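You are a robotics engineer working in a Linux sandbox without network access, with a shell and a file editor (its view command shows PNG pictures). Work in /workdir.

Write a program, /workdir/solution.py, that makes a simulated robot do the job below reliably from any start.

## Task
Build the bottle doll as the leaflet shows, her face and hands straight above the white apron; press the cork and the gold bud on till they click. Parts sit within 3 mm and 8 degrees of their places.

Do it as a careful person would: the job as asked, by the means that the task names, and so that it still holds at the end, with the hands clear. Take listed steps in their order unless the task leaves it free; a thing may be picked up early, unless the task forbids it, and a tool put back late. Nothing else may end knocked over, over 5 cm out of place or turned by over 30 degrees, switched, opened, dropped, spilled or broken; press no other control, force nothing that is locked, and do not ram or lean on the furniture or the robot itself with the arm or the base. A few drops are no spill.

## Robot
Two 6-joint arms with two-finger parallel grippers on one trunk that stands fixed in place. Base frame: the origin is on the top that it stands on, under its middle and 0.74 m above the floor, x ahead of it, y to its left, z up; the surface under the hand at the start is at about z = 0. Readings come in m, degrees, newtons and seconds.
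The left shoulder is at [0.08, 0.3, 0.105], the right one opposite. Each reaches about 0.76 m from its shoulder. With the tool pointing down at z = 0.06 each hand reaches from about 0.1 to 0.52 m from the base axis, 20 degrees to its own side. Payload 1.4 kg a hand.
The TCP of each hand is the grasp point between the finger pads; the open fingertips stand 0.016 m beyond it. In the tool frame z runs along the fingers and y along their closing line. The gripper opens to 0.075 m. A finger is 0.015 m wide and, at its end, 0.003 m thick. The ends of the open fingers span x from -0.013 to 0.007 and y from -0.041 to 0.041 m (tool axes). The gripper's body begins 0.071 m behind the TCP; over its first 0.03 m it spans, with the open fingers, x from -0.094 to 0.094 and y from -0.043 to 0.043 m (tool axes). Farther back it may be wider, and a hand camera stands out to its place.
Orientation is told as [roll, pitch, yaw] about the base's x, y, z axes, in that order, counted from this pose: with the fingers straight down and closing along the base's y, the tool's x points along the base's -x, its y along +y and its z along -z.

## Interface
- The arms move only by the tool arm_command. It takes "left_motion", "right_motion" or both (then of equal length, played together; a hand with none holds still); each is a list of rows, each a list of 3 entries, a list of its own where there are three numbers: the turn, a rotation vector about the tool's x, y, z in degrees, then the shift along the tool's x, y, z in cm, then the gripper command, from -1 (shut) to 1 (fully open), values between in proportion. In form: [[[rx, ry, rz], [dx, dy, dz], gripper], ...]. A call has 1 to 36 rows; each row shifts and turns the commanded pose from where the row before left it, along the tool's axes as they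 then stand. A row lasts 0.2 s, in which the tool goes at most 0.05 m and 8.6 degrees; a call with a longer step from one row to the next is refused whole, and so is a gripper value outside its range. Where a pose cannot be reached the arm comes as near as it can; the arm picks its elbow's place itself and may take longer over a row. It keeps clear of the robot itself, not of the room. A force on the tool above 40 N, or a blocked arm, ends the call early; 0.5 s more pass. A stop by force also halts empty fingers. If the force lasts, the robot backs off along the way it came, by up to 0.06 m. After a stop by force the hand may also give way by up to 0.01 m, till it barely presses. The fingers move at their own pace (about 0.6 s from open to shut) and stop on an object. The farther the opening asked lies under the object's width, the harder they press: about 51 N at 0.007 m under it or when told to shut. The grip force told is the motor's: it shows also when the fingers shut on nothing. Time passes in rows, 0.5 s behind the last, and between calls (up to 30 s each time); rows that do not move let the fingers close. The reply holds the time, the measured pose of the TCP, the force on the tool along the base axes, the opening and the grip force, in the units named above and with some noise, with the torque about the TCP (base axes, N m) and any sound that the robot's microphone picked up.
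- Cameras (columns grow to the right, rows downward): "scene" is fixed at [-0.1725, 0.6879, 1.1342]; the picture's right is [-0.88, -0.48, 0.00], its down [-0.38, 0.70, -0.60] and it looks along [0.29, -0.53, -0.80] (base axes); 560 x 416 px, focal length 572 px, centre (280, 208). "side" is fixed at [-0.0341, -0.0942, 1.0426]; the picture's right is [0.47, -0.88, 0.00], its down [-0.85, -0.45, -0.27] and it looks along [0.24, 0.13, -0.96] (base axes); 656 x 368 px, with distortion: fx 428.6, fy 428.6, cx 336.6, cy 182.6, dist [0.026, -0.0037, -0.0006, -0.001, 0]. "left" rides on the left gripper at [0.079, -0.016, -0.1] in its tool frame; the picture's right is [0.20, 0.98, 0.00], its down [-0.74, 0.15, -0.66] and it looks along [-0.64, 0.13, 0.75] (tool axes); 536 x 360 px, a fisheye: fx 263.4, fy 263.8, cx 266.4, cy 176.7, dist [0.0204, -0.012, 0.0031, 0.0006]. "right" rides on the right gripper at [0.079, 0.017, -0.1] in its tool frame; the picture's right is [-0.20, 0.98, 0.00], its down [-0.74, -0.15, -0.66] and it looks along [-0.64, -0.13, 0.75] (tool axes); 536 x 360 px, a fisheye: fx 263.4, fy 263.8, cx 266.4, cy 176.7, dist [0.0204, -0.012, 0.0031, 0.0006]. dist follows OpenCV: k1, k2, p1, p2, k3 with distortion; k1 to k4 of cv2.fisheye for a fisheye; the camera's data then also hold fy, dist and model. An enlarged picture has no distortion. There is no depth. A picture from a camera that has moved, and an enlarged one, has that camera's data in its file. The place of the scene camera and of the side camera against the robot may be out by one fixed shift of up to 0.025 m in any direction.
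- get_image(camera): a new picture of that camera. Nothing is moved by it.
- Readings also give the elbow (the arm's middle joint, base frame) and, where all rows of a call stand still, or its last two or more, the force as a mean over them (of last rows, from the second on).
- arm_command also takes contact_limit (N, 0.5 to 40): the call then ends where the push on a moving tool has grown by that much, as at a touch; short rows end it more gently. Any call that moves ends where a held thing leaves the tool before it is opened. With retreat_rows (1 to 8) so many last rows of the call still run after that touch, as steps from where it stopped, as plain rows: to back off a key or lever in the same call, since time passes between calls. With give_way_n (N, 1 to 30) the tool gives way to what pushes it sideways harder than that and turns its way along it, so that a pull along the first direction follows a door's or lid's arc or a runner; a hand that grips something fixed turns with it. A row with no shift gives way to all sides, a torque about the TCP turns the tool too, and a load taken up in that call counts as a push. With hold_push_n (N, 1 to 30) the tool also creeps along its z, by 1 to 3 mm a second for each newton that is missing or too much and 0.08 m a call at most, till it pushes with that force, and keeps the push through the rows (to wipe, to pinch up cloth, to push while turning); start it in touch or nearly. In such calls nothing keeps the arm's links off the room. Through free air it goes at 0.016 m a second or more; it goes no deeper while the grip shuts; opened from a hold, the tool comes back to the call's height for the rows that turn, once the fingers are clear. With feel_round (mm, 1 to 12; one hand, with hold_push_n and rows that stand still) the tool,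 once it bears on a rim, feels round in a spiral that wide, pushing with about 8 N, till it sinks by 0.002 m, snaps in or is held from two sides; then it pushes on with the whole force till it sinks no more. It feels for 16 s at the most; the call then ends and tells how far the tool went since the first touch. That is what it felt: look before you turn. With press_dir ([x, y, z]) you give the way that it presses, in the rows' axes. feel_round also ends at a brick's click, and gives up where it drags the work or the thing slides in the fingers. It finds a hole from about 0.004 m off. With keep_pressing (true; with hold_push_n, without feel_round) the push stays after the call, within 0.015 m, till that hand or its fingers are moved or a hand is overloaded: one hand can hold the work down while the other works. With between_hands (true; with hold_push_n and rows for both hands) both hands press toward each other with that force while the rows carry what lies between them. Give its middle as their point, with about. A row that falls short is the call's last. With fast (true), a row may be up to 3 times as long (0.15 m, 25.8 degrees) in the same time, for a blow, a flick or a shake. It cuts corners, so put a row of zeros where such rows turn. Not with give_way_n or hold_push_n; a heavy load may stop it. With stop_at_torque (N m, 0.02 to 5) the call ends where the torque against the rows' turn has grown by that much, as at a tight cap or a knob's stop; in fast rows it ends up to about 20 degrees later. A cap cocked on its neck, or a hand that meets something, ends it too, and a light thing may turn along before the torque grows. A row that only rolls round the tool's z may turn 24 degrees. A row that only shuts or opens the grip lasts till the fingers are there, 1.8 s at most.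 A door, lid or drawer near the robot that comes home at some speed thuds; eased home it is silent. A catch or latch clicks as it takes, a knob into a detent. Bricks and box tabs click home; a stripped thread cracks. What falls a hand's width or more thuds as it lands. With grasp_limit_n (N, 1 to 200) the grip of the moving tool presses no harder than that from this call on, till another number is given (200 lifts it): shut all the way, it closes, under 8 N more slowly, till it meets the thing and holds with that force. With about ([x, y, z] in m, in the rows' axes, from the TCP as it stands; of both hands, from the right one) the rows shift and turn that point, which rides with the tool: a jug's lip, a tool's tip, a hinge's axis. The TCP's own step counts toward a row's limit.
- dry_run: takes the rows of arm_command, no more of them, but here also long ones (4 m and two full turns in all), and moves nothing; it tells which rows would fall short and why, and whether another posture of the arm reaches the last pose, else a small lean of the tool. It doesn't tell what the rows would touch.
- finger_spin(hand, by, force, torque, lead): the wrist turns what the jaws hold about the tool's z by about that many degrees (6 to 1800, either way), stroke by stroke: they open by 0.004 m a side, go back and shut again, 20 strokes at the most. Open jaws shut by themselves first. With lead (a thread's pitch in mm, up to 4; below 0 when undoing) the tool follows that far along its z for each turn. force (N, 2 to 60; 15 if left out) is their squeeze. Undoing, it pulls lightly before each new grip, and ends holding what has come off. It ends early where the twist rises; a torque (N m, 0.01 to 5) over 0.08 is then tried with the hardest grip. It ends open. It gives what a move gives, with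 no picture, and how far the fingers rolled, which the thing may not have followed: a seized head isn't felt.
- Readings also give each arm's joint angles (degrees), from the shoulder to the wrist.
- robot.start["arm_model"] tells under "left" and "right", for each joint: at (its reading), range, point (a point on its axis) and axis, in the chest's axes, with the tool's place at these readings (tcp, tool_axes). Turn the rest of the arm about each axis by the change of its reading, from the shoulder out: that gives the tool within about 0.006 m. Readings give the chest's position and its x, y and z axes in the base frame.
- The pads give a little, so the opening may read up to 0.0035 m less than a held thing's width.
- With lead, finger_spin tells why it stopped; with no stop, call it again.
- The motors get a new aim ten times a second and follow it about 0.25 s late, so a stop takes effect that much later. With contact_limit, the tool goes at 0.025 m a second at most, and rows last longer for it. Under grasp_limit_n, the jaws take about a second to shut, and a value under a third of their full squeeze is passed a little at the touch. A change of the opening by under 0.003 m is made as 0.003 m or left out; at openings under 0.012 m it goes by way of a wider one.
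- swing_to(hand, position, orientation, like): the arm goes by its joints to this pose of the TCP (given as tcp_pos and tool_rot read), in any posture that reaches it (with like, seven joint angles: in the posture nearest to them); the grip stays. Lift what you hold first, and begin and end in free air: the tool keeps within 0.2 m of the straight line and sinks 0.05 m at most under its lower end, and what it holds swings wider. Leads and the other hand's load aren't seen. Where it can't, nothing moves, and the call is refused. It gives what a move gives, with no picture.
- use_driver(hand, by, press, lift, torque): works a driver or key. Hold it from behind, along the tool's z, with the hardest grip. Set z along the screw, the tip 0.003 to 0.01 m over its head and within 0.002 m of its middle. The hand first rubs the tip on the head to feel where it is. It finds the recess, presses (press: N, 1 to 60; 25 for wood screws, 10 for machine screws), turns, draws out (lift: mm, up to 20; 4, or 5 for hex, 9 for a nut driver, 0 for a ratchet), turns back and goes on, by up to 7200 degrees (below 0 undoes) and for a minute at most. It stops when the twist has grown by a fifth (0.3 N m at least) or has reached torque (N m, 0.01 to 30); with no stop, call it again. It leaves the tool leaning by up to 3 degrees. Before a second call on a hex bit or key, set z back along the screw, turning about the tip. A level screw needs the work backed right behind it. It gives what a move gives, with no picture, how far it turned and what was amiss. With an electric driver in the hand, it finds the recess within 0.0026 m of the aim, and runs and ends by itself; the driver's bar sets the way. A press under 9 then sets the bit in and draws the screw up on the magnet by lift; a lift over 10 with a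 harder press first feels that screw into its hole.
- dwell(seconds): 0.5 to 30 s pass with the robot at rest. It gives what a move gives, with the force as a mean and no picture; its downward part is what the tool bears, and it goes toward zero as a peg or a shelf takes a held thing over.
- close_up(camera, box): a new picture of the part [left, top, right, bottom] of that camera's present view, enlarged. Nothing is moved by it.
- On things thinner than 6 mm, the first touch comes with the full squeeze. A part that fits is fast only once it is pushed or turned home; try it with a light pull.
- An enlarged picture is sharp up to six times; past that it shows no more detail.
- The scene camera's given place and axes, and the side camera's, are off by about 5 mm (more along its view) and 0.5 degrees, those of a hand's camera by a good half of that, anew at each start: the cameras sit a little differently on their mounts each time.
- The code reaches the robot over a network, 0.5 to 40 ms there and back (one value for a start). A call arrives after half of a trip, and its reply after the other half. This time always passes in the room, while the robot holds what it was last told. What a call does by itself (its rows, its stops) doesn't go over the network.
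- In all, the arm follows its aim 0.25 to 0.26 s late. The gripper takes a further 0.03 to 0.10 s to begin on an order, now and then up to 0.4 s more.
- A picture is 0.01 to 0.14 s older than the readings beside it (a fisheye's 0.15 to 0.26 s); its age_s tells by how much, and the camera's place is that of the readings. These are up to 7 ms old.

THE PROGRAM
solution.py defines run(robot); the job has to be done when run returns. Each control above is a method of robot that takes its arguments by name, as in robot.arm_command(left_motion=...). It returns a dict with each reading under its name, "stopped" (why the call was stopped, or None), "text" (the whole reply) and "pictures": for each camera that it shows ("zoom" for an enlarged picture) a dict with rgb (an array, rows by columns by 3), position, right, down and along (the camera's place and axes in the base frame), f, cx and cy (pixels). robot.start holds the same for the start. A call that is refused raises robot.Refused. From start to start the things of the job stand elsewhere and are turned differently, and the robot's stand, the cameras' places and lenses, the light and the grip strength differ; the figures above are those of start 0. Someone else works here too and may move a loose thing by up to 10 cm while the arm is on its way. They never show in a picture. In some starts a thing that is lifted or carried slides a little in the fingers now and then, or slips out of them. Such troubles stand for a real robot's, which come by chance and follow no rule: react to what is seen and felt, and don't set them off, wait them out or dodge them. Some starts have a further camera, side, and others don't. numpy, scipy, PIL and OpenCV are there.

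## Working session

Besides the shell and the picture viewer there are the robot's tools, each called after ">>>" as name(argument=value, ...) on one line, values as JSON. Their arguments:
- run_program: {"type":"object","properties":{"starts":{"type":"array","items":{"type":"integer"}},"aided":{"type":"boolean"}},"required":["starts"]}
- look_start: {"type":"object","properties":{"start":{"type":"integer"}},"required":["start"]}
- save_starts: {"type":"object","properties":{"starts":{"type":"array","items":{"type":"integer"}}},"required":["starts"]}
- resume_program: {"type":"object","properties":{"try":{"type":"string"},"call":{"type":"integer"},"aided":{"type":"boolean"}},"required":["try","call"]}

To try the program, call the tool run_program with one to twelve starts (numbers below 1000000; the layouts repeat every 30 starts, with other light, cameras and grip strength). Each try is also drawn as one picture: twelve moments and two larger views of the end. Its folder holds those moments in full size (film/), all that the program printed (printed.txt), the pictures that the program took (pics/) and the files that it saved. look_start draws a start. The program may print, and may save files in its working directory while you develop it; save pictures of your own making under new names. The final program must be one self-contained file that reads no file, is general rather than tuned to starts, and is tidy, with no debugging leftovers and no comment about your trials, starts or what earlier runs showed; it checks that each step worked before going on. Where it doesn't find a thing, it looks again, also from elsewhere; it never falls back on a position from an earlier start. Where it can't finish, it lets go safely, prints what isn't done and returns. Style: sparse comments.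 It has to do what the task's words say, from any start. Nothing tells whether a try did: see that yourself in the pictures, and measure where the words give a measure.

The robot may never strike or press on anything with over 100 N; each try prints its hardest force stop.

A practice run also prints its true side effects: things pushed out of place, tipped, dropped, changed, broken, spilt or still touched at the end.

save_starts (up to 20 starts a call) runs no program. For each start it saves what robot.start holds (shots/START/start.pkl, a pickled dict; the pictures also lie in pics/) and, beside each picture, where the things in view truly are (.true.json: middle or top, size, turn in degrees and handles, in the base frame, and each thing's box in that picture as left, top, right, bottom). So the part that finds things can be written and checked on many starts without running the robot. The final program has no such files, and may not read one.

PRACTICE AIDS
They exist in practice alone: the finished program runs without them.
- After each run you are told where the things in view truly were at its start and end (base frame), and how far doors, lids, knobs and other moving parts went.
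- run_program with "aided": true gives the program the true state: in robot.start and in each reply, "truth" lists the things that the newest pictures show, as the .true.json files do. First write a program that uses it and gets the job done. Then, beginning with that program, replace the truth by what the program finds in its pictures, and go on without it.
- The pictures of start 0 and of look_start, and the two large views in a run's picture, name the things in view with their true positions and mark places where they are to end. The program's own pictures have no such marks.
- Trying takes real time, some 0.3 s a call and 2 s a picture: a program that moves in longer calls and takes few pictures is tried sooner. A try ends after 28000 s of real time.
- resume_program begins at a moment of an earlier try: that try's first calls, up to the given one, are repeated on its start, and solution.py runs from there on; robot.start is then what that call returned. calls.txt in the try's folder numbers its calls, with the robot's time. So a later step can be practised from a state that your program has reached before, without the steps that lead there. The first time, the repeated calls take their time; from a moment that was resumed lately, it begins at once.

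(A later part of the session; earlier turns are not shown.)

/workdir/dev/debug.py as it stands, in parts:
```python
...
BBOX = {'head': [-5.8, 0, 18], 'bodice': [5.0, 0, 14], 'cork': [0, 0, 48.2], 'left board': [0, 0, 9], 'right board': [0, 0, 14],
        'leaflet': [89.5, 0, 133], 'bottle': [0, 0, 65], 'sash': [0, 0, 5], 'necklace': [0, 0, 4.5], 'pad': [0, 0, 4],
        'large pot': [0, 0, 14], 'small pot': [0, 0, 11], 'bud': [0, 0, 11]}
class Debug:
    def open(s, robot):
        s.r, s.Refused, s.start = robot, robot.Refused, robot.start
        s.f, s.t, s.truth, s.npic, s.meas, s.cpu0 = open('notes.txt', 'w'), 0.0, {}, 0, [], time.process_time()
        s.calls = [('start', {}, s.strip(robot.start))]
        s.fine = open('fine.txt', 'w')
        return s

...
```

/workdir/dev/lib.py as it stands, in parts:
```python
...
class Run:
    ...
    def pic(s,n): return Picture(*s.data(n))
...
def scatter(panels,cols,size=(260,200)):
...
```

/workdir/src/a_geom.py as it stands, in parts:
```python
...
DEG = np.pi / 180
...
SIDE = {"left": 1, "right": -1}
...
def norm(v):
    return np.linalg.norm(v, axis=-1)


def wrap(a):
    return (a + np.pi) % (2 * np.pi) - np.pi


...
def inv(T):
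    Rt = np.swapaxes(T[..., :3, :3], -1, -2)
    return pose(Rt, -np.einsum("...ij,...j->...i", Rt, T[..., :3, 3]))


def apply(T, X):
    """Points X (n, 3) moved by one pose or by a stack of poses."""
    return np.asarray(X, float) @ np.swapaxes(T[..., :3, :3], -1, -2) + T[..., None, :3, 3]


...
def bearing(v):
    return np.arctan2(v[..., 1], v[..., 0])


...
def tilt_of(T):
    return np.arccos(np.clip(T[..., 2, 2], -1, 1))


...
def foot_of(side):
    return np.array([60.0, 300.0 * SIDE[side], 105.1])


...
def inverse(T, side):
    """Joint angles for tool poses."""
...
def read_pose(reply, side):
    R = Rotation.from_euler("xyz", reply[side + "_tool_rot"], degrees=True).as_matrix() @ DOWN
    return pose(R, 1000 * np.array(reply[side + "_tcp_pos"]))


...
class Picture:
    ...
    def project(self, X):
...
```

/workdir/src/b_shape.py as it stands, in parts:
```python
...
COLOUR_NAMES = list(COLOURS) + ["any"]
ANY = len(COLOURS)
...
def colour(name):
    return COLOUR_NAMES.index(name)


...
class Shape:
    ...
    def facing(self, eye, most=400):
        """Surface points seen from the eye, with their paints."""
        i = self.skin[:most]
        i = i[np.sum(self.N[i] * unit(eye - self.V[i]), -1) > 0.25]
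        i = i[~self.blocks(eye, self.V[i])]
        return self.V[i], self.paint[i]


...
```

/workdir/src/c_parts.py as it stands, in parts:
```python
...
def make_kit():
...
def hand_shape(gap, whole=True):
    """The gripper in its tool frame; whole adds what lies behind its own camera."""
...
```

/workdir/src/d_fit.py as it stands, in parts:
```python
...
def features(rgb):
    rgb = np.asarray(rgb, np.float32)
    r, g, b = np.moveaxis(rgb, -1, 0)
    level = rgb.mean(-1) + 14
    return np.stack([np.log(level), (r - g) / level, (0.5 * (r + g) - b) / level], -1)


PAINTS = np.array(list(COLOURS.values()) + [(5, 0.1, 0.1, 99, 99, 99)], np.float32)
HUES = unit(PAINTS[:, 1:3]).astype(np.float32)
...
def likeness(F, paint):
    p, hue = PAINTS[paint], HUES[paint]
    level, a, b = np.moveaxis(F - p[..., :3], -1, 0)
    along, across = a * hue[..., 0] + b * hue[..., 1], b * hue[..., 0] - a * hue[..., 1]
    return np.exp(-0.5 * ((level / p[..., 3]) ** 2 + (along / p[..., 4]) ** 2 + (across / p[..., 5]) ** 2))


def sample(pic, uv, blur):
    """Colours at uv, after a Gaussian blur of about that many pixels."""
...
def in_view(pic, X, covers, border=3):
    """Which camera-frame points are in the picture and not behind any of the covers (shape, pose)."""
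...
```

View /tmp/a.png

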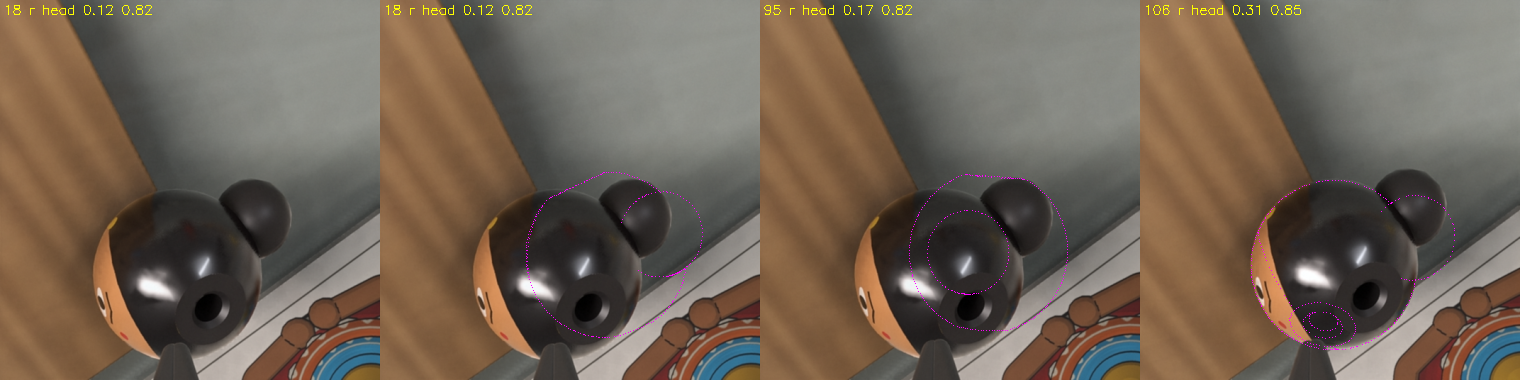

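```bash
cd /workdir && sed -n 1,261p src/b_shape.py; sed -n 1,151p src/e_belief.py
```

```text
# ---------------------------------------------------------------- shapes

# Log brightness, red-green and yellow-blue, then their spread: in brightness, in saturation, in hue.
COLOURS = {
    "skin": (4.9, 0.40, 0.48, 0.75, 0.2, 0.12), "wood": (4.85, 0.34, 0.48, 0.75, 0.2, 0.12),
    "stem": (5.0, 0.27, 0.43, 0.75, 0.2, 0.13), "red": (4.85, 0.85, 0.52, 0.75, 0.42, 0.14),
    "green": (4.35, -0.40, 0.16, 0.8, 0.27, 0.16), "yellow": (5.1, 0.10, 0.60, 0.75, 0.26, 0.15),
    "white": (5.25, 0.05, 0.08, 0.5, 0.17, 0.12), "black": (3.95, 0.08, 0.09, 0.55, 0.3, 0.14),
    "pink": (5.15, 0.47, 0.06, 0.75, 0.2, 0.13), "orange": (4.85, 0.70, 0.70, 0.75, 0.25, 0.13),
    "blue": (4.9, -0.52, -0.58, 0.75, 0.3, 0.16), "gold": (4.5, 0.48, 0.90, 0.75, 0.24, 0.19),
    "grey": (4.25, 0.02, 0.01, 0.55, 0.16, 0.12),
}
COLOUR_NAMES = list(COLOURS) + ["any"]
ANY = len(COLOURS)
SMOOTH = 0.94


def colour(name):
    return COLOUR_NAMES.index(name)


def belly(low, widest, high, paint, powers=(2.0, 2.0), n=8):
    """Profile entries bulging from the point low over widest to high."""
    s = np.linspace(0, 1, n + 1)
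    r = np.r_[widest[0] + (low[0] - widest[0]) * s[::-1] ** powers[0], widest[0] + (high[0] - widest[0]) * s[1:] ** powers[1]]
    z = np.r_[widest[1] + (low[1] - widest[1]) * s[::-1], widest[1] + (high[1] - widest[1]) * s[1:]]
    return [(a, b, paint) for a, b in zip(r, z)]


def banded(profile, *bands):
    """Repaints the rising stretches of a profile between the heights (low, high, paint)."""
    for low, high, paint in bands:
        out = []
        for (r, z, c), (r2, z2, _) in zip(profile, profile[1:] + profile[:1]):
            inside = z2 > z and low <= z < high
            out.append((r, z, paint if inside else c))
            for cut, after in ((low, paint), (high, c)):
                if z < cut < z2:
                    out.append((r + (r2 - r) * (cut - z) / (z2 - z), cut, after))
        profile = out
    return profile


def bore(radius, top, paint, chamfer=1.2):
    return [(radius + chamfer, top, paint), (radius, top - chamfer, paint), (radius, chamfer, paint),
            (radius + chamfer, 0, paint)]


def ball(centre, radius, paint):
    a = np.linspace(-np.pi / 2, np.pi / 2, int(radius) + 10)
    return [(radius * np.cos(t), radius * np.sin(t), paint) for t in a], pose(p=centre)


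def rod(a, b, radius, paint):
    d = np.subtract(b, a)
    return [(0, 0, paint), (radius, 0, paint), (radius, norm(d), paint), (0, norm(d), paint)], pose(swing(EZ, d), a)


def scattered(X, count):
    """Points of X in such an order that any first few are evenly spread."""
    X = X[::1 + len(X) // 6000]
    picks, gaps = [], norm(X - X.mean(0)) + 1e3
    for _ in range(count):
        picks.append(X[gaps.argmax()])
        gaps = np.minimum(gaps, norm(X - picks[-1]))
    return np.array(picks)


class Shape:
    """Bodies of revolution, each a closed (radius, height, paint) profile with its pose."""

    def __init__(self, lathes, step=1.0, voxel=0.5, paint=None, lines=()):
        self.lathes = [l if isinstance(l, tuple) else (l, pose()) for l in lathes]
        self.voxel = voxel
        verts, links, creases, count = [], [], list(lines), 0
        for profile, T in self.lathes:
            v, l, c = self._mesh(profile, T, step)
            verts.append(v), links.append(l + count), creases.extend(c)
            count += len(v)
        verts, self.links, creases = np.vstack(verts), np.vstack(links), np.vstack(creases or [np.zeros((0, 17))])
        self.V, self.N, self.paint = verts[:, :3], verts[:, 3:6], verts[:, 6].astype(int)
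        if paint:
            self.paint = paint(self.V, self.paint)
        self.low, high = self.V.min(0) - 6, self.V.max(0) + 6
        self.middle = (self.low + high) / 2
        self.radius = norm(self.V - self.middle).max()
        self._bake(high)
        bare = self.distance(self.V) > -0.6 * voxel - 0.2
        self.links = self.links[bare[self.links].all(1)]
        self.creases = creases[self.distance(creases[:, :3]) > -0.6 * voxel - 0.2]
        weight = verts[:, 7] * bare
        self.skin = np.searchsorted(np.cumsum(weight), (np.arange(1500) * 0.618034 % 1) * weight.sum())
        self.points = scattered(self.V[bare], 500)

    @staticmethod
    def _mesh(profile, T, step):
        P = np.array([p[:2] for p in profile], float)
        paints = [colour(p[2]) for p in profile]
        along = np.roll(P, -1, 0) - P
        length, along = norm(along), unit(along)
        normal = along[:, ::-1] * [1, -1]
        n = max(28, int(2 * np.pi * P[:, 0].max() / step))
        phi = np.arange(n) * 2 * np.pi / n
        e = np.stack([np.cos(phi), np.sin(phi), 0 * phi], -1) @ T[:3, :3].T

        def ring(v):
            return v[0] * e + v[1] * T[:3, 2]

        def vertex_normal(i, j):
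            j %= len(P)
            return unit(normal[i] + normal[j]) if along[i] @ along[j] > SMOOTH else normal[i]

        verts, links, creases = [], [], []
        for i, p in enumerate(P):
            border = paints[i] != paints[i - 1] and ANY not in (paints[i], paints[i - 1])
            if p[0] > 0.2 and (along[i] @ along[i - 1] <= SMOOTH or border):
                keep = slice(None, None, max(1, int(n * step / (2 * np.pi * p[0]))))
                creases.append(np.c_[ring(p) + T[:3, 3], np.cross(T[:3, 2], e), ring(vertex_normal(i, i - 1)),
                                     ring(vertex_normal(i - 1, i)), ring(along[i]),
                                     np.tile([paints[i], paints[i - 1]], (n, 1))][keep])
            if p[0] + P[(i + 1) % len(P), 0] < 0.2:
                continue
            m = int(length[i] / step) + 1
            n0, n1 = vertex_normal(i, i - 1), vertex_normal(i, i + 1)
            for k in range(m + 1):
                x, here = p + along[i] * length[i] * k / m, len(verts) * n + np.arange(n)
                area = x[0] / n * length[i] / (m + 1)
                verts.append(np.c_[ring(x) + T[:3, 3], ring(unit(n0 + (n1 - n0) * k / m)), np.tile([paints[i], area], (n, 1))])
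                if k:
                    links += [np.c_[here, np.roll(here, 1)], np.c_[here, here - n]]
        return np.vstack(verts), np.vstack(links), creases

    def _bake(self, high):
        axes = [np.arange(a, b, self.voxel, dtype=np.float32) for a, b in zip(self.low, high)]
        X = np.stack(np.meshgrid(*axes, indexing="ij"), -1)
        self.field = np.full(X.shape[:3], 1e3, np.float32)
        for profile, T in self.lathes:
            P = np.array([p[:2] for p in profile], float)
            origin = np.array([-P[:, 0].max(), P[:, 1].min()]) - 8
            size = ((P.max(0) + 8 - origin) * 10).astype(int)
            inside = np.zeros(size[::-1], np.uint8)
            for half in (P, P * [-1, 1]):
                cv2.fillPoly(inside, [np.round((half - origin) * 10).astype(np.int32)], 1)
            flat = (cv2.distanceTransform(1 - inside, cv2.DIST_L2, 5) - cv2.distanceTransform(inside, cv2.DIST_L2, 5)) / 10
            x = (X - T[:3, 3].astype(np.float32)) @ T[:3, :3].astype(np.float32)
            u, v = (np.hypot(x[..., 0], x[..., 1]) - origin[0]) * 10, (x[..., 2] - origin[1]) * 10
            i, j = np.clip(u + 0.5, 0, size[0] - 1).astype(int), np.clip(v + 0.5, 0, size[1] - 1).astype(int)
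            self.field = np.minimum(self.field, flat[j, i] + np.maximum(np.hypot(u - i, v - j) - 1, 0) / 10)

    def distance(self, X):
        u = (X - self.low) / self.voxel
        i = np.clip(u + 0.5, 0, np.array(self.field.shape) - 1).astype(int)
        beyond = np.maximum(np.abs(u - i).max(-1) - 0.5, 0) * self.voxel
        return self.field[i[..., 0], i[..., 1], i[..., 2]] + beyond

    def blocks(self, eye, X, slack=-0.5):
        """Which sight lines from the eye to the points X pass through the shape (all in its frame)."""
        d = unit(eye - X)
        mid = np.sum((self.middle - X) * d, -1)
        chord = self.radius ** 2 - norm(X + mid[:, None] * d - self.middle) ** 2
        half = np.sqrt(np.maximum(chord, 0))
        start, end = np.maximum(mid - half, 1.0), np.minimum(mid + half, norm(eye - X))
        hit, i = np.zeros(len(X), bool), np.flatnonzero(end > start)
        s = start[i, None] + (end - start)[i, None] * np.linspace(0, 1, 22 + int(self.radius / 2)) ** 1.3
        hit[i] = (self.distance(X[i, None] + s[..., None] * d[i, None]) < slack).any(1)
        return hit

    def outline(self, eye, most=400):
        """Edges seen from the eye: points, outward directions, inner and outer paints."""
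        g = np.einsum("ij,ij->i", self.N, self.V - eye)
        i, j = self.links[(g[self.links[:, 0]] < 0) != (g[self.links[:, 1]] < 0)].T
        s = (g[i] / (g[i] - g[j]))[:, None]
        limb = (self.V[i] + s * (self.V[j] - self.V[i]), unit(self.N[i] + s * (self.N[j] - self.N[i])),
                self.paint[i], np.full(len(i), ANY))
        X, m, inner, outer = (np.concatenate(pair) for pair in zip(limb, facing_creases(self.creases, eye)))
        keep = np.argsort(np.arange(len(X)) * 0.618034 % 1)[:most]
        keep = keep[~self.blocks(eye, X[keep])]
        return X[keep], m[keep], inner[keep], outer[keep]

    def facing(self, eye, most=400):
        """Surface points seen from the eye, with their paints."""
        i = self.skin[:most]
        i = i[np.sum(self.N[i] * unit(eye - self.V[i]), -1) > 0.25]
        i = i[~self.blocks(eye, self.V[i])]
        return self.V[i], self.paint[i]


class Solid:
    """Convex blocks, each given by its corners; the edges of the first so many are used in fitting."""

    def __init__(self, blocks, paint, edged=None, step=1.5, padding=None):
        self.padding = np.array(padding or [0] * len(blocks), float)[:len(blocks)]
        hulls = [ConvexHull(corners) for corners in blocks]
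        self.planes = [np.unique(h.equations.round(5), axis=0) for h in hulls]
        self.V = np.vstack([h.points[h.vertices] for h in hulls])
        self.V_padding = np.repeat(self.padding, [len(h.vertices) for h in hulls])
        self.middle = (self.V.min(0) + self.V.max(0)) / 2
        self.radius, self.paint = norm(self.V - self.middle).max(), colour(paint)
        creases = [np.zeros((0, 17))]
        for h in hulls[:edged]:
            for i, k in zip(*np.nonzero(h.neighbors > np.arange(len(h.neighbors))[:, None])):
                na, nb = h.equations[i, :3], h.equations[h.neighbors[i, k], :3]
                a, b = h.points[np.delete(h.simplices[i], k)]
                if na @ nb < 0.999:
                    into = unit(np.cross(na, b - a))
                    into *= np.sign(into @ (h.points[h.simplices[i, k]] - a))
                    X = np.linspace(a, b, int(norm(b - a) / step) + 3)[1:-1]
                    creases.append(np.c_[X, np.tile(np.r_[unit(b - a), na, nb, into, self.paint, self.paint], (len(X), 1))])
        self.creases = np.vstack(creases)

    def distance(self, X):
        return np.min([(X @ p[:, :3].T + p[:, 3]).max(-1) - extra for p, extra in zip(self.planes, self.padding)], 0)

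    def blocks(self, eye, X, slack=-0.5):
        hit = np.zeros(len(X), bool)
        for p in self.planes:
            start, end = X @ p[:, :3].T + p[:, 3] - slack, p[:, :3] @ eye + p[:, 3] - slack
            cross = start / np.where(np.abs(start - end) < 1e-9, 1e-9, start - end)
            enter, leave = np.where(start > 0, cross, 0).max(1), np.where(end > 0, cross, 1).min(1)
            hit |= (enter < leave) & ~((start > 0) & (end > 0)).any(1)
        return hit

    def outline(self, eye, most=400):
        X, m, inner, outer = facing_creases(self.creases, eye)
        keep = np.flatnonzero((outer == ANY) & ~self.blocks(eye, eye + 3 * (X + 0.4 * m - eye), 0))
        keep = keep[np.argsort(np.arange(len(keep)) * 0.618034 % 1)[:most]]
        return X[keep], m[keep], inner[keep], outer[keep]


class Slab(Solid):
    """One block, fitted by all its edges; only its top has a known colour."""

    def outline(self, eye, most=400):
        creases = self.creases[::1 + len(self.creases) // (2 * most)].copy()
        creases[:, 15:] = np.where(creases[:, [8, 11]] > 0.9, self.paint, ANY)
        return facing_creases(creases, eye)


def box(x, y, z):
    return np.stack(grid(x, y, z), -1)


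def facing_creases(creases, eye):
    """Creases are rows of point, tangent, both faces' normals, the way into the first face, both paints."""
    X, tangent, na, nb, into = (creases[:, k:k + 3] for k in range(0, 15, 3))
    ray = unit(X - eye)
    a, b = np.sum(na * ray, -1) < -0.08, np.sum(nb * ray, -1) < -0.08
    pa, pb = creases[:, 15].astype(int), creases[:, 16].astype(int)
    m = unit(np.cross(ray, tangent))
    into_b = np.cross(nb, tangent) * -np.sign(np.sum(np.cross(na, tangent) * into, -1))[:, None]
    m *= -np.sign(np.sum(m * np.where(a[:, None], into, into_b), -1))[:, None]
    seen = (a | b) & (np.abs(np.sum(ray * tangent, -1)) < 0.97)
    return X[seen], m[seen], np.where(a, pa, pb)[seen], np.where(a & b, pb, ANY)[seen]


def painted_line(X, normal, left, right):
    """Crease rows for a paint border through the points X."""
    tangent = unit(np.gradient(X, axis=0))
    return np.c_[X, tangent, normal, normal, np.cross(normal, tangent), np.tile([colour(left), colour(right)], (len(X), 1))]


# ---------------------------------------------------------------- what is where

# An arm's errors: joint zeros, shift and tilt of its foot, sag per N m, and a rest that wanders with posture.
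WANDER = spread(0.8, 0.15)
ARM_MEAN = np.r_[np.zeros(9), np.array([0, -1, 0.04, 0.1, 0.1, 0.4]) * DEG, np.zeros(6)]
ARM_SPREAD = np.r_[np.array([0.7, 0.8, 1.2, 3, 2, 2]) * DEG, 20, 12, 10,
                   np.array([0.4, 0.5, 0.04, 0.08, 0.2, 0.3]) * DEG, WANDER]
BASE_PLAY = 0.13 * DEG


def gravity_torques(T, axes, points):
    masses = [(1.1, points[..., 2, :], 1), (0.9, points[..., 3, :], 2), (0.9, apply(T, [[-44, 0, -90]])[..., 0, :], 4)]
    return np.stack([sum(np.sum(np.cross(at - points[..., j, :], -0.00981 * kg * EZ) * axes[..., j, :], -1)
                         for kg, at, last in masses if j <= last) for j in (1, 2, 3, 4)], -1)


class Belief:
    """A Kalman filter over both arms' errors, the camera mounts and the pose of each thing on its parent."""

    def __init__(self, reply):
        self.P, self.at = np.zeros((0, 0)), {}
        self.parent, self.local = {}, {}
        self.error, self.read, self.gap, self.play = {}, {}, {}, {}
        for side in SIDE:
            self._reset(side, np.diag(ARM_SPREAD ** 2))
            self.error[side], self.read[side], self.play[side] = ARM_MEAN.copy(), read_pose(reply, side), 0.0
            T, J = self.trace(side)
            self.update(J[:3], (inv(T) @ self.read[side])[:3, 3], 16 * np.eye(3))
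            mount = inv(self.read[side]) @ Picture(reply["pictures"][side], side).told
            self.put(side + " camera", side, mount, spread([2.2, 2.2, 3.5], 0.22))
        self.note(reply)

    def _reset(self, name, covariance):
        if name not in self.at:
            self.at[name] = slice(len(self.P), len(self.P) + len(covariance))
            self.P = np.pad(self.P, (0, len(covariance)))
        i = self.at[name]
        self.P[i], self.P[:, i] = 0, 0
        self.P[i, i] = covariance

    def put(self, name, parent, T, sigma, about=(0, 0, 0)):
        self.parent[name], self.local[name] = parent, T
        self._reset(name, np.zeros((6, 6)))
        self.loosen(name, sigma, about)

    def loosen(self, name, sigma, about=(0, 0, 0)):
        A = adjoint(pose(p=about)) * sigma
        self.P[self.at[name], self.at[name]] += A @ A.T

    def forget(self, name):
        self.parent.pop(name, None)

    def recast(self, name, T):
        """Moves a thing's own frame by T without moving the thing, as its symmetry allows."""
        self.local[name] = self.local[name] @ T
        J = np.zeros((6, len(self.P)))
        J[:, self.at[name]] = adjoint(inv(T))
        self._substitute(name, J)

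    def hand_over(self, name, parent):
        (T, J), (base, K) = self.trace(name), self.trace(parent)
        self.parent[name], self.local[name] = parent, inv(base) @ T
        self._substitute(name, J - adjoint(inv(self.local[name])) @ K)

    def _substitute(self, name, J):
        A = np.eye(len(self.P))
        A[self.at[name]] = J
        self.P = A @ self.P @ A.T

    def note(self, reply):
        self.reply = reply
        for side in SIDE:
            before, now = self.read[side], read_pose(reply, side)
            turn = inverse(now, side)[0] - inverse(before, side)[0]
            self.play[side] = np.clip(self.play[side] + turn, -BASE_PLAY, BASE_PLAY)
            step = untwist(inv(before) @ now)
            kept = np.exp(-norm(step[:3]) / 200 - norm(step[3:]) / (50 * DEG))
            i = np.arange(len(self.P))[self.at[side]][-6:]
            self.P[i] *= kept
            self.P[:, i] *= kept
            self.P[i, i] += (1 - kept ** 2) * WANDER ** 2
            self.error[side][-6:] *= kept
            self.read[side], self.gap[side] = now, 1000 * reply[side + "_finger_gap"]

    def _stand_error(self, side):
        R, foot = rot(np.r_[self.error[side][9:11], 0]), foot_of(side)
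        return pose(R, foot + self.error[side][6:9] - R @ foot)

    def _joint_errors(self, side, q):
        errors = self.error[side][:6] + 0 * q
        errors[..., 1:5] += self.error[side][11:15] * gravity_torques(*forward(q, side, True))
        errors[..., 0] -= self.play[side]
        return errors

    def truly(self, side, q):
        """Where the hand is when its joints read q."""
        return self._stand_error(side) @ forward(q + self._joint_errors(side, q), side) @ twist(self.error[side][15:])

    def joints_for(self, side, T):
        q = inverse(inv(self._stand_error(side)) @ T @ inv(twist(self.error[side][15:])), side)
        return q - self._joint_errors(side, q - self.error[side][:6])

    def joints(self, side):
        return inverse(self.read[side], side)

    def where(self, name):
        if name in SIDE:
            return self.truly(name, self.joints(name))
        return pose() if name == "table" else self.where(self.parent[name]) @ self.local[name]

    def trace(self, name):
        """A thing's pose, and how its twist depends on the state."""
        J = np.zeros((6, len(self.P)))
        if name == "table":
            return pose(), J
        if name in SIDE:
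            T, axes, points = forward(self.joints(name), name, True)
            joints = adjoint(inv(T)) @ np.c_[np.cross(points, axes), axes].T
            foot = adjoint(inv(T) @ pose(p=points[0]))[:, :5]
            J[:, self.at[name]] = np.c_[joints, foot, joints[:, 1:5] * gravity_torques(T, axes, points), np.eye(6)]
            return self.where(name), J
        base, J = self.trace(self.parent[name])
        J = adjoint(inv(self.local[name])) @ J
        J[:, self.at[name]] += np.eye(6)
        return base @ self.local[name], J

    def update(self, J, miss, noise, gate=np.inf):
        """Takes in a measurement J @ state = miss unless it is too surprising; tells how surprising it was."""
        S = J @ self.P @ J.T + noise
        surprise = float(np.sqrt(miss @ np.linalg.solve(S, miss)))
        if surprise > gate:
            return surprise
        K = np.linalg.solve(S, J @ self.P).T
        A = np.eye(len(self.P)) - K @ J
        self.P = A @ self.P @ A.T + K @ noise @ K.T
        for name, i in self.at.items():
            if name in SIDE:
                self.error[name] += (K @ miss)[i]
            else:
                self.local[name] = self.local[name] @ twist((K @ miss)[i])
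        return surprise

    def stand(self, name, height, gate=np.inf):
        """Takes in that the thing stands upright at that height."""
        T, J = self.trace(name)
        A = np.zeros((3, 6))
        A[0, :3], A[1:, 3:] = T[2, :3], T[:2, :3]
        miss = np.r_[height - T[2, 3], rotvec(swing(T[:3, 2], EZ))[:2]]
        return self.update(A @ J, miss, np.diag([0.3, 0.2 * DEG, 0.2 * DEG]) ** 2, gate) <= gate
```

```bash
cd /workdir && python3 - <<'E'
exec(open('/workdir/dev/lib.py').read())
r=Run('runs/013_start12')
for i in range(458,464):
    c=r.calls[i];x=c[2]
    if 'right_tcp_pos' in x: print(i,len(c[1].get('right_motion',[])),x['right_tcp_pos'],x['right_tool_rot'],x['right_joint angles'],x['right_elbow'],'L',x['left_tcp_pos'],x['left_tool_rot'],x['left_elbow'])
E
sed -n 110,180p src/a_geom.py; ls runs/013_start12/film | head -20
```

```text
459 3 [0.402, -0.0842, 0.2006] [-24.6, -37.9, 124.9] [21.9, 10.8, 0.0, 81.1, 66.8, 50.3, -86.7] [0.125, -0.2739, 0.3642] L [0.2827, 0.0285, 0.192] [-1.3, -44.7, -36.4] [0.04, 0.3269, 0.3631]
460 0 [0.402, -0.0841, 0.2006] [-24.6, -37.9, 125.0] [21.9, 10.9, 0.0, 81.1, 66.8, 50.3, -86.7] [0.125, -0.2739, 0.3642] L [0.3228, 0.3812, 0.2494] [0.9, -33.4, 0.0] [0.0209, 0.2851, 0.362]
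461 11 [0.2125, -0.2201, 0.077] [0.8, -37.8, 60.5] [9.6, -43.2, 0.0, 145.9, 51.9, 61.1, -44.5] [-0.099, -0.3273, 0.2971] L [0.3229, 0.3812, 0.2495] [0.9, -33.4, 0.0] [0.0209, 0.2851, 0.362]
462 2 [0.2125, -0.2201, 0.077] [0.8, -37.7, 60.5] [9.7, -43.2, 0.0, 145.9, 51.9, 61.1, -44.4] [-0.099, -0.3273, 0.2971] L [0.3229, 0.3812, 0.2496] [0.9, -33.4, 0.0] [0.0209, 0.2851, 0.362]
463 2 [0.2124, -0.2201, 0.077] [0.8, -37.7, 60.5] [9.7, -43.2, 0.0, 145.9, 51.9, 61.1, -44.4] [-0.099, -0.3273, 0.2971] L [0.3229, 0.3812, 0.2496] [0.9, -33.4, 0.0] [0.0209, 0.2851, 0.362]

# ---------------------------------------------------------------- arm kinematics

UPPER_ARM, FOREARM, FOREARM_BEND, WRIST = 264.0, 252.24, 13.76 * DEG, 74.0
WRIST_TO_TCP = np.array([44.0, 0.0, 166.3])
JOINT_LOW = np.array([-140, -88, 2, -88, -88, -118]) * DEG
JOINT_HIGH = np.array([140, 118, 175, 88, 88, 118]) * DEG
STIFFNESS = np.array([80, 80, 80, 10, 10, 10]) * 1000.0


def foot_of(side):
    return np.array([60.0, 300.0 * SIDE[side], 105.1])


def forward(q, side, chain=False):
    """Tool pose at joint angles q; with chain also each joint's axis and a point on it."""
    q = np.asarray(q, float)
    a, b, c, d, e, f = np.moveaxis(q, -1, 0)
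    out = np.stack([np.cos(a), np.sin(a), 0 * a], -1)
    across = np.cross(EZ, out)

    def link(angle):
        return np.sin(angle)[..., None] * out + np.cos(angle)[..., None] * EZ

    foot = foot_of(side) + 0 * out
    shoulder = foot + 20 * out
    elbow = shoulder + UPPER_ARM * link(b)
    knuckle = elbow + FOREARM * link(b + c - FOREARM_BEND)
    wrist = knuckle + WRIST * link(b + c + d)
    z = np.cos(e)[..., None] * link(b + c + d) + np.sin(e)[..., None] * across
    x0 = link(b + c + d + np.pi / 2)
    x = np.cos(f)[..., None] * x0 + np.sin(f)[..., None] * np.cross(z, x0)
    R = np.stack([x, np.cross(z, x), z], -1)
    T = pose(R, wrist + R @ WRIST_TO_TCP)
    if not chain:
        return T
    axes = np.stack([EZ + 0 * out, across, across, across, -x0, z], -2)
    return T, axes, np.stack([foot, shoulder, elbow, knuckle, wrist, wrist], -2)


def inverse(T, side):
    """Joint angles for tool poses."""
    x, z = T[..., :3, 0], T[..., :3, 2]
    w = T[..., :3, 3] - T[..., :3, :3] @ WRIST_TO_TCP - foot_of(side)
    a = bearing(w)
    out = np.stack([np.cos(a), np.sin(a), 0 * a], -1)
    pitch = np.arctan2(np.sum(z * out, -1), z[..., 2]) % (2 * np.pi)
    r = np.hypot(w[..., 0], w[..., 1]) - 20 - WRIST * np.sin(pitch)
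    h = w[..., 2] - WRIST * np.cos(pitch)
    cos = (r * r + h * h - UPPER_ARM ** 2 - FOREARM ** 2) / (2 * UPPER_ARM * FOREARM)
    bend = np.arccos(np.clip(cos, -1, 1))
    b = np.arctan2(r, h) - np.arctan2(FOREARM * np.sin(bend), UPPER_ARM + FOREARM * np.cos(bend))
    c = bend + FOREARM_BEND
    e = np.arcsin(np.clip(np.sum(z * np.cross(EZ, out), -1), -1, 1))
    x0 = np.cos(pitch)[..., None] * out - np.sin(pitch)[..., None] * EZ
    f = np.arctan2(np.sum(x * np.cross(z, x0), -1), np.sum(x * x0, -1))
    return np.stack([a, b, c, pitch - b - c, e, f], -1)


def slack_of(q):
    """How far each posture is from a joint limit, a stretched elbow or a wrist in line."""
    slack = np.minimum(q - JOINT_LOW, JOINT_HIGH - q).min(-1)
    return np.minimum(np.minimum(slack, q[..., 2] - FOREARM_BEND - 20 * DEG), 0.5 * (76 * DEG - np.abs(q[..., 4])))


def pushing(q, side, force):
    """The joint angles to ask for so that the soft joints stay at q and the tool exerts the force."""
    T, axes, points = forward(q, side, True)
    return q + np.sum(np.cross(axes, T[..., None, :3, 3] - points) * np.asarray(force)[..., None, :], -1) / STIFFNESS


00_0s.png
01_23s.png
02_73s.png
03_101s.png
04_132s.png
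05_168s.png
06_240s.png
07_301s.png
08_371s.png
09_459s.png
10_636s.png
11_718s.png
```

View /workdir/runs/013_start12/film.png

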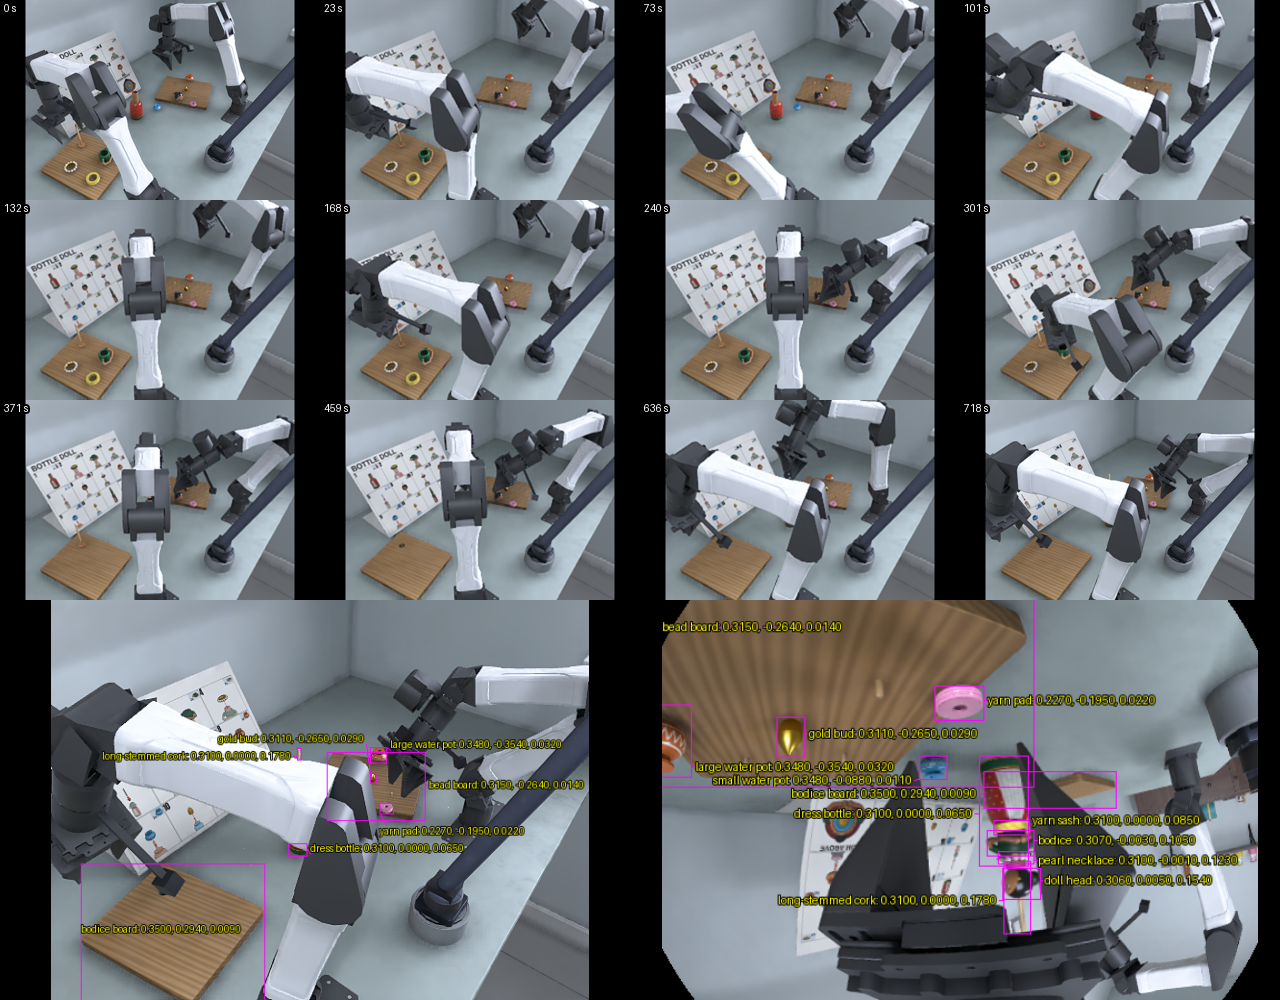

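```bash
cd /workdir && python3 - <<'E'
exec(open('/workdir/dev/lib.py').read())
np.set_printoptions(precision=0)
out=[]
for d in sorted(glob.glob('runs/*')):
    if not os.path.exists(d+'/log.pkl'): continue
    try: L=pickle.load(open(d+'/log.pkl','rb'))['calls']
    except Exception: continue
    for i,c in enumerate(L):
        x=c[2]
        for s in SIDE:
            if s+'_motion' in c[1] and s+'_tcp_pos' in x:
                T=read_pose(x,s);h=hand_shape(round(1000*x[s+'_finger_gap']));C=apply(T,h.V)
                own=np.maximum(norm(C[:,:2]-foot_of(s)[:2])-58,C[:,2]-180);cam=apply(T,[[85,0,-112]])[0]
                bad=[v for k,v in x.items() if 'out of reach' in k]
                out.append((own.min(),d[5:],i,s,norm(cam[:2]-foot_of(s)[:2]),cam[2],inverse(T,s)/DEG,bad))
out.sort(key=lambda o:o[0]);last=None
for o in out[:40]:
    if (o[1],o[2]//6)!=last: print(round(o[0]),*o[1:4],round(o[4]),round(o[5]),o[6],str(o[7])[:70])
    last=(o[1],o[2]//6)
print([ (o[1],o[2],round(o[0])) for o in out if 'body' in str(o[7])][:20])
E
```

```text
-4 013_start29 80 left 89 150 [ 17. -28. 136.  52.  10. -22.] []
-3 010_start29 82 left 91 150 [ 16. -28. 136.  52.  11. -23.] []
4 013_start29 82 left 97 126 [ 18. -24. 140.  45.  10. -21.] []
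7 013_start12 466 right 95 113 [  9. -43. 146.  52.  29. -44.] ["row 1 (row 1: the arm would meet the robot's body; short by 0.006 m 
7 013_start12 461 right 95 113 [  9. -43. 146.  52.  29. -45.] ["row 10 (row 10: the arm would meet the robot's body; short by 0.004 
7 013_start12 462 right 95 114 [ 10. -43. 146.  52.  29. -45.] ["row 1 (row 1: the arm would meet the robot's body; short by 0.006 m 
9 010_start29 84 left 102 127 [ 17. -24. 140.  46.  11. -25.] []
9 013_start12 111 left 103 153 [ 10. -25. 134.  51.  -8.  24.] []
9 012_start12 87 left 103 152 [ 11. -25. 135.  51.  -8.  24.] []
10 013_start29 89 left 102 137 [ 19. -23. 137.  47.  10. -21.] []
10 012_start29 79 left 104 152 [ 27. -28. 136.  53. -10.  30.] []
10 013_start29 87 left 102 107 [ 19. -22. 143.  39.  10. -21.] []
10 010_start12 81 left 103 156 [  7. -24. 133.  51.  -7.  20.] []
11 013_start29 85 left 103 107 [ 19. -21. 142.  39.  10. -21.] []
15 012_start29 81 left 109 124 [ 26. -25. 141.  44. -10.  28.] []
16 010_start29 91 left 110 108 [ 18. -21. 142.  40.  12. -26.] []
16 012_start12 89 left 110 128 [ 10. -22. 138.  44.  -8.  23.] []
17 010_start29 89 left 110 107 [ 18. -21. 142.  40.  12. -26.] []
17 010_start29 92 left 110 107 [ 18. -21. 142.  40.  12. -26.] []
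17 010_start29 86 left 111 108 [ 18. -21. 142.  40.  11. -26.] []
17 013_start12 388 right 112 98 [ 44. -34. 147.  35.  22. -30.] []
18 010_start29 93 left 111 138 [ 18. -22. 136.  48.  12. -26.] []
18 013_start12 113 left 111 128 [  9. -21. 138.  44.  -8.  23.] []
18 012_start29 88 left 112 108 [ 24. -22. 143.  39.  -9.  27.] []
19 012_start29 90 left 113 108 [ 25. -22. 143.  39.  -9.  27.] []
19 013_start14 86 left 102 133 [ 23. -30. 139.  38.  -4.   7.] []
20 012_start29 91 left 114 138 [ 25. -23. 137.  47.  -9.  27.] []
20 012_start29 83 left 114 107 [ 25. -22. 143.  39.  -9.  27.] []
[('013_start12', 466, 7), ('013_start12', 464, 7), ('013_start12', 463, 7), ('013_start12', 465, 7), ('013_start12', 461, 7), ('013_start12', 462, 7)]
```

```bash
cd /workdir && cat > /tmp/st.py <<'E'
exec(open('/workdir/dev/lib.py').read())
import collections
D=collections.defaultdict(list)
for d in sorted(glob.glob('runs/0*')):
    if not os.path.exists(d+'/log.pkl') or d<'runs/008': continue
    r=Run(d)
    for m in r.meas:
        t=m['truth']
        if t is None or m['name'] not in BBOX or m['name'].endswith(('board','let')): continue
        T=m['camera']@m['T'];off=norm(apply(T,[BBOX[m['name']]])[0]-1000*np.array(t['centre']))
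        D[m['name']].append((off,m['score'],m['paint'],m['count'],m['seen'],m['parent'] in SIDE,abs(tilt_of(T)/DEG-t['tilt'])))
for n,v in D.items():
    v=np.array(v,float);g=v[(v[:,0]<9)&(v[:,3]>=30)&((v[:,6]<8)|(v[:,6]>172))]
    print(f'{n:10s}',len(v),len(g),'score',np.percentile(g[:,1],[0,5,50]),'paint',np.percentile(g[:,2],[0,5,50]),'unseen',int((g[:,4]==0).sum()))
print(len(glob.glob('runs/*/pics/*.png')))
E
python3 /tmp/st.py; head -c 1200 runs/008_start2/notes.txt; sed -n 186,230p src/a_geom.py
```

```text
bottle     259 229 score [0.25 0.37 0.49] paint [0.   0.67 0.83] unseen 4
cork       134 130 score [0.31 0.39 0.58] paint [0.61 0.63 0.84] unseen 0
sash       98 91 score [0.43 0.44 0.52] paint [0.69 0.72 0.81] unseen 0
bodice     72 70 score [0.46 0.47 0.53] paint [0.7  0.72 0.8 ] unseen 0
necklace   80 71 score [0.23 0.41 0.54] paint [0.66 0.7  0.77] unseen 2
head       60 37 score [0.29 0.33 0.48] paint [0.53 0.65 0.8 ] unseen 1
pad        20 20 score [0.4  0.44 0.5 ] paint [0.64 0.66 0.83] unseen 0
large pot  20 19 score [0.25 0.28 0.4 ] paint [0.43 0.43 0.62] unseen 4
small pot  11 10 score [0.23 0.23 0.65] paint [0.44 0.47 0.76] unseen 1
bud        7 5 score [0.55 0.55 0.58] paint [0.69 0.69 0.72] unseen 0
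1329
[1 8s c5]   reply: None [("left joints allow a turn about the tool's z of", [120.0, -120.0])]
[2 10s c5]   reply: None [("left joints allow a turn about the tool's z of", [100.0, -150.0])]
[3 12s c5]   reply: None [("right joints allow a turn about the tool's z of", [120.0, -120.0])]
[4 14s c5]   reply: None [("right joints allow a turn about the tool's z of", [150.0, -100.0])]
[5 16s c5]   reply: None [("left joints allow a turn about the tool's z of", [130.0, -120.0])]
[6 16s c6] left 75 74.89999999999999 [-0.5 -0.9 -3.3  1.  -0.1  0.1]
[7 17s c6]   reply: None [("left joints allow a turn about the tool's z of", [130.0, -120.0])]
[8 17s c6] left 42 42.0 [-0.4  0.2 -3.1  1.5 -0.1  0.3]
[9 19s c6]   reply: None [("left joints allow a turn about the tool's z of", [130.0, -120.0])]
[10 19s c6] left 20 19.900000000000002 [ 0.   0.6 -2.9  1.6 -0.3  0.5]
[11 20s c6]   reply: None [("left joints allow a turn about the tool's z of", [130.0, -120.0])]
[12 20s c6] left 0 0.0 [ 0.   0.6 -2.9  1.6 -0.3  0.5]
[13 20s c6]   reply: None [('taken', '')]
[14 25s c6]   reply: None [("left joints allow a turn about the tool's z of", [10.0, -230.0])]
[15 25s c6]   reply: None [('taken', '')]
[16 27s # ---------------------------------------------------------------- cameras

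class Picture:
    """One picture with its lens; told is the camera pose that came with it."""

    def __init__(self, data, camera):
        self.camera, self.rgb, self.gain = camera, data["rgb"], np.ones(3, np.float32)
        self.f = np.array([data["f"], data.get("fy", data["f"])], float)
        self.c = np.array([data["cx"], data["cy"]], float) - 0.5
        self.model, self.k = data.get("model"), data.get("dist")
        self.size = np.array(self.rgb.shape[1::-1])
        u, _, vt = np.linalg.svd(np.c_[data["right"], data["down"], data["along"]])
        self.told = pose(u @ vt, 1000 * np.array(data["position"]))

    def project(self, X):
        z, k = X[..., 2:], self.k
        if self.model == "fisheye":
            r = norm(X[..., :2])[..., None] + 1e-9
            t = np.minimum(np.arctan2(r, z), 1.6)
            s = t * (1 + k[0] * t ** 2 + k[1] * t ** 4 + k[2] * t ** 6 + k[3] * t ** 8) / r
            return X[..., :2] * s * self.f + self.c
        xy = X[..., :2] / np.maximum(z, 1e-3)
        if k is not None:
            r2 = np.minimum(np.sum(xy * xy, -1, keepdims=True), 2)
            xy = xy * (1 + k[0] * r2 + k[1] * r2 ** 2)
        return xy * self.f + self.c

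    def rays(self, uv):
        xy = (np.asarray(uv, float) - self.c) / self.f
        d, k = norm(xy)[..., None] + 1e-9, self.k
        t = d
        if self.model == "fisheye":
            for _ in range(6):
                t = d / (1 + k[0] * t ** 2 + k[1] * t ** 4 + k[2] * t ** 6 + k[3] * t ** 8)
            return np.concatenate([xy / d * np.sin(t), np.cos(t)], -1)
        if k is not None:
            for _ in range(6):
                t = d / (1 + k[0] * t ** 2 + k[1] * t ** 4)
        return unit(np.concatenate([xy / d * t, np.ones_like(t)], -1))

    def holds(self, uv, border=0):
        return ((uv >= border) & (uv <= self.size - 1 - border)).all(-1)
```

```bash
cd /workdir && cat > dev/colours.py <<'E'
exec(open('/workdir/dev/lib.py').read())
import collections
kit=make_kit();S=collections.defaultdict(list)
for d in sorted(glob.glob('runs/0*')):
    if not os.path.exists(d+'/log.pkl') or d<'runs/008': continue
    r=Run(d);cnt=collections.Counter()
    for m in r.meas[::-1]:
        t=m['truth'];n=m['name']
        if t is None or n not in kit or m['count']<60 or m['score']<.22 or cnt[n]>7: continue
        T=m['camera']@m['T']
        if norm(apply(T,[BBOX[n]])[0]-1000*np.array(t['centre']))>9 or 8<abs(tilt_of(T)/DEG-t['tilt'])<172: continue
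        if n in('bottle','head','bodice') and t['tilt']<5 and abs(wrap(bearing(T[:3,0])-(t['yaw']-90)*DEG))>.15: continue
        cnt[n]+=1;pic=r.pic(m['pic']);pic.gain=m['gain']
        cov=[(kit[k].shape,P) for k,P in m['poses'].items() if k in kit and k!=n]+[(hand_shape(round(m['gap'][s]),s!=m['side']),m['poses'][s]) for s in SIDE]
        X,p=kit[n].shape.facing(inv(m['T'])[:3,3],500);X=apply(m['T'],X);ok=in_view(pic,X,cov)&(p!=ANY)
        if ok.sum()<8: continue
        F=features(sample(pic,pic.project(X[ok])[None],1.4))[0]
        for c in np.unique(p[ok]): S[COLOUR_NAMES[c]].append((d,n,F[p[ok]==c][:60]))
pickle.dump(dict(S),open('/tmp/col.pkl','wb'))
E
cat > /tmp/col2.py <<'E'
exec(open('/workdir/dev/lib.py').read())
S=pickle.load(open('/tmp/col.pkl','rb'));P=[]
for c,v in S.items():
    F=np.vstack([x[2] for x in v]);h=HUES[colour(c)];al=F[:,1:]@h;ac=F[:,2]*h[0]-F[:,1]*h[1]
    print(f'{c:7s}',len(v),'level',np.percentile(F[:,0],[5,50,95]),'along',np.percentile(al,[5,50,95]),'across',np.percentile(ac,[5,50,95]),'model',PAINTS[colour(c)][[0,3,4,5]],round(float(norm(PAINTS[colour(c)][1:3])),2),'lik',np.percentile([np.sqrt(likeness(x[2],colour(c))).mean() for x in v if len(x[2])>10],[0,10,50]))
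    k=np.random.default_rng(0).permutation(len(F))[:900]
    P+=[(c+' level/along',F[k,0]-3,al[k],(0,2.7,-.2,1.7)),(c+' ab',F[k,1],F[k,2],(-1.2,1.5,-1.2,1.5))]
P+=[('',[],[],(0,1,0,1))]*(-len(P)%6);scatter(P,6,(250,220))
E
python3 dev/colours.py && python3 /tmp/col2.py
```

```text
yellow  78 level [4.28 5.1  5.47] along [0.36 0.66 0.82] across [-0.16 -0.06  0.04] model [5.1  0.75 0.26 0.15] 0.61 lik [0.69 0.73 0.79]
white   111 level [4.58 5.23 5.59] along [-0.05  0.08  0.46] across [-0.04 -0.    0.07] model [5.25 0.5  0.17 0.12] 0.09 lik [0.17 0.25 0.83]
blue    10 level [3.87 4.84 5.25] along [0.18 0.84 0.92] across [-0.11 -0.02  0.03] model [4.9  0.75 0.3  0.16] 0.78 lik [0.51 0.52 0.89]
orange  14 level [3.81 4.79 5.28] along [0.26 1.   1.31] across [-0.06 -0.    0.04] model [4.85 0.75 0.25 0.13] 0.99 lik [0.52 0.52 0.74]
pink    14 level [4.2  5.12 5.58] along [0.27 0.44 0.54] across [-0.01  0.04  0.12] model [5.15 0.75 0.2  0.13] 0.47 lik [0.66 0.71 0.83]
skin    139 level [4.25 4.73 5.2 ] along [0.33 0.57 0.74] across [-0.04 -0.01  0.04] model [4.9  0.75 0.2  0.12] 0.62 lik [0.51 0.75 0.86]
black   20 level [2.91 3.96 4.71] along [-0.02  0.05  0.45] across [-0.05 -0.01  0.04] model [3.95 0.55 0.3  0.14] 0.12 lik [0.53 0.55 0.79]
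gold    47 level [4.19 4.59 5.18] along [0.22 0.88 1.27] across [-0.08  0.06  0.18] model [4.5  0.75 0.24 0.19] 1.02 lik [0.34 0.47 0.62]
green   72 level [3.69 4.29 4.81] along [0.08 0.36 0.53] across [-0.29  0.03  0.11] model [4.35 0.8  0.27 0.16] 0.43 lik [0.68 0.73 0.81]
stem    42 level [4.16 4.83 5.31] along [0.21 0.42 0.56] across [-0.04  0.    0.03] model [5.   0.75 0.2  0.13] 0.51 lik [0.57 0.65 0.86]
red     48 level [4.3  4.71 5.03] along [0.59 1.09 1.53] across [-0.08 -0.04  0.18] model [4.85 0.75 0.42 0.14] 1.0 lik [0.7  0.74 0.81]
```

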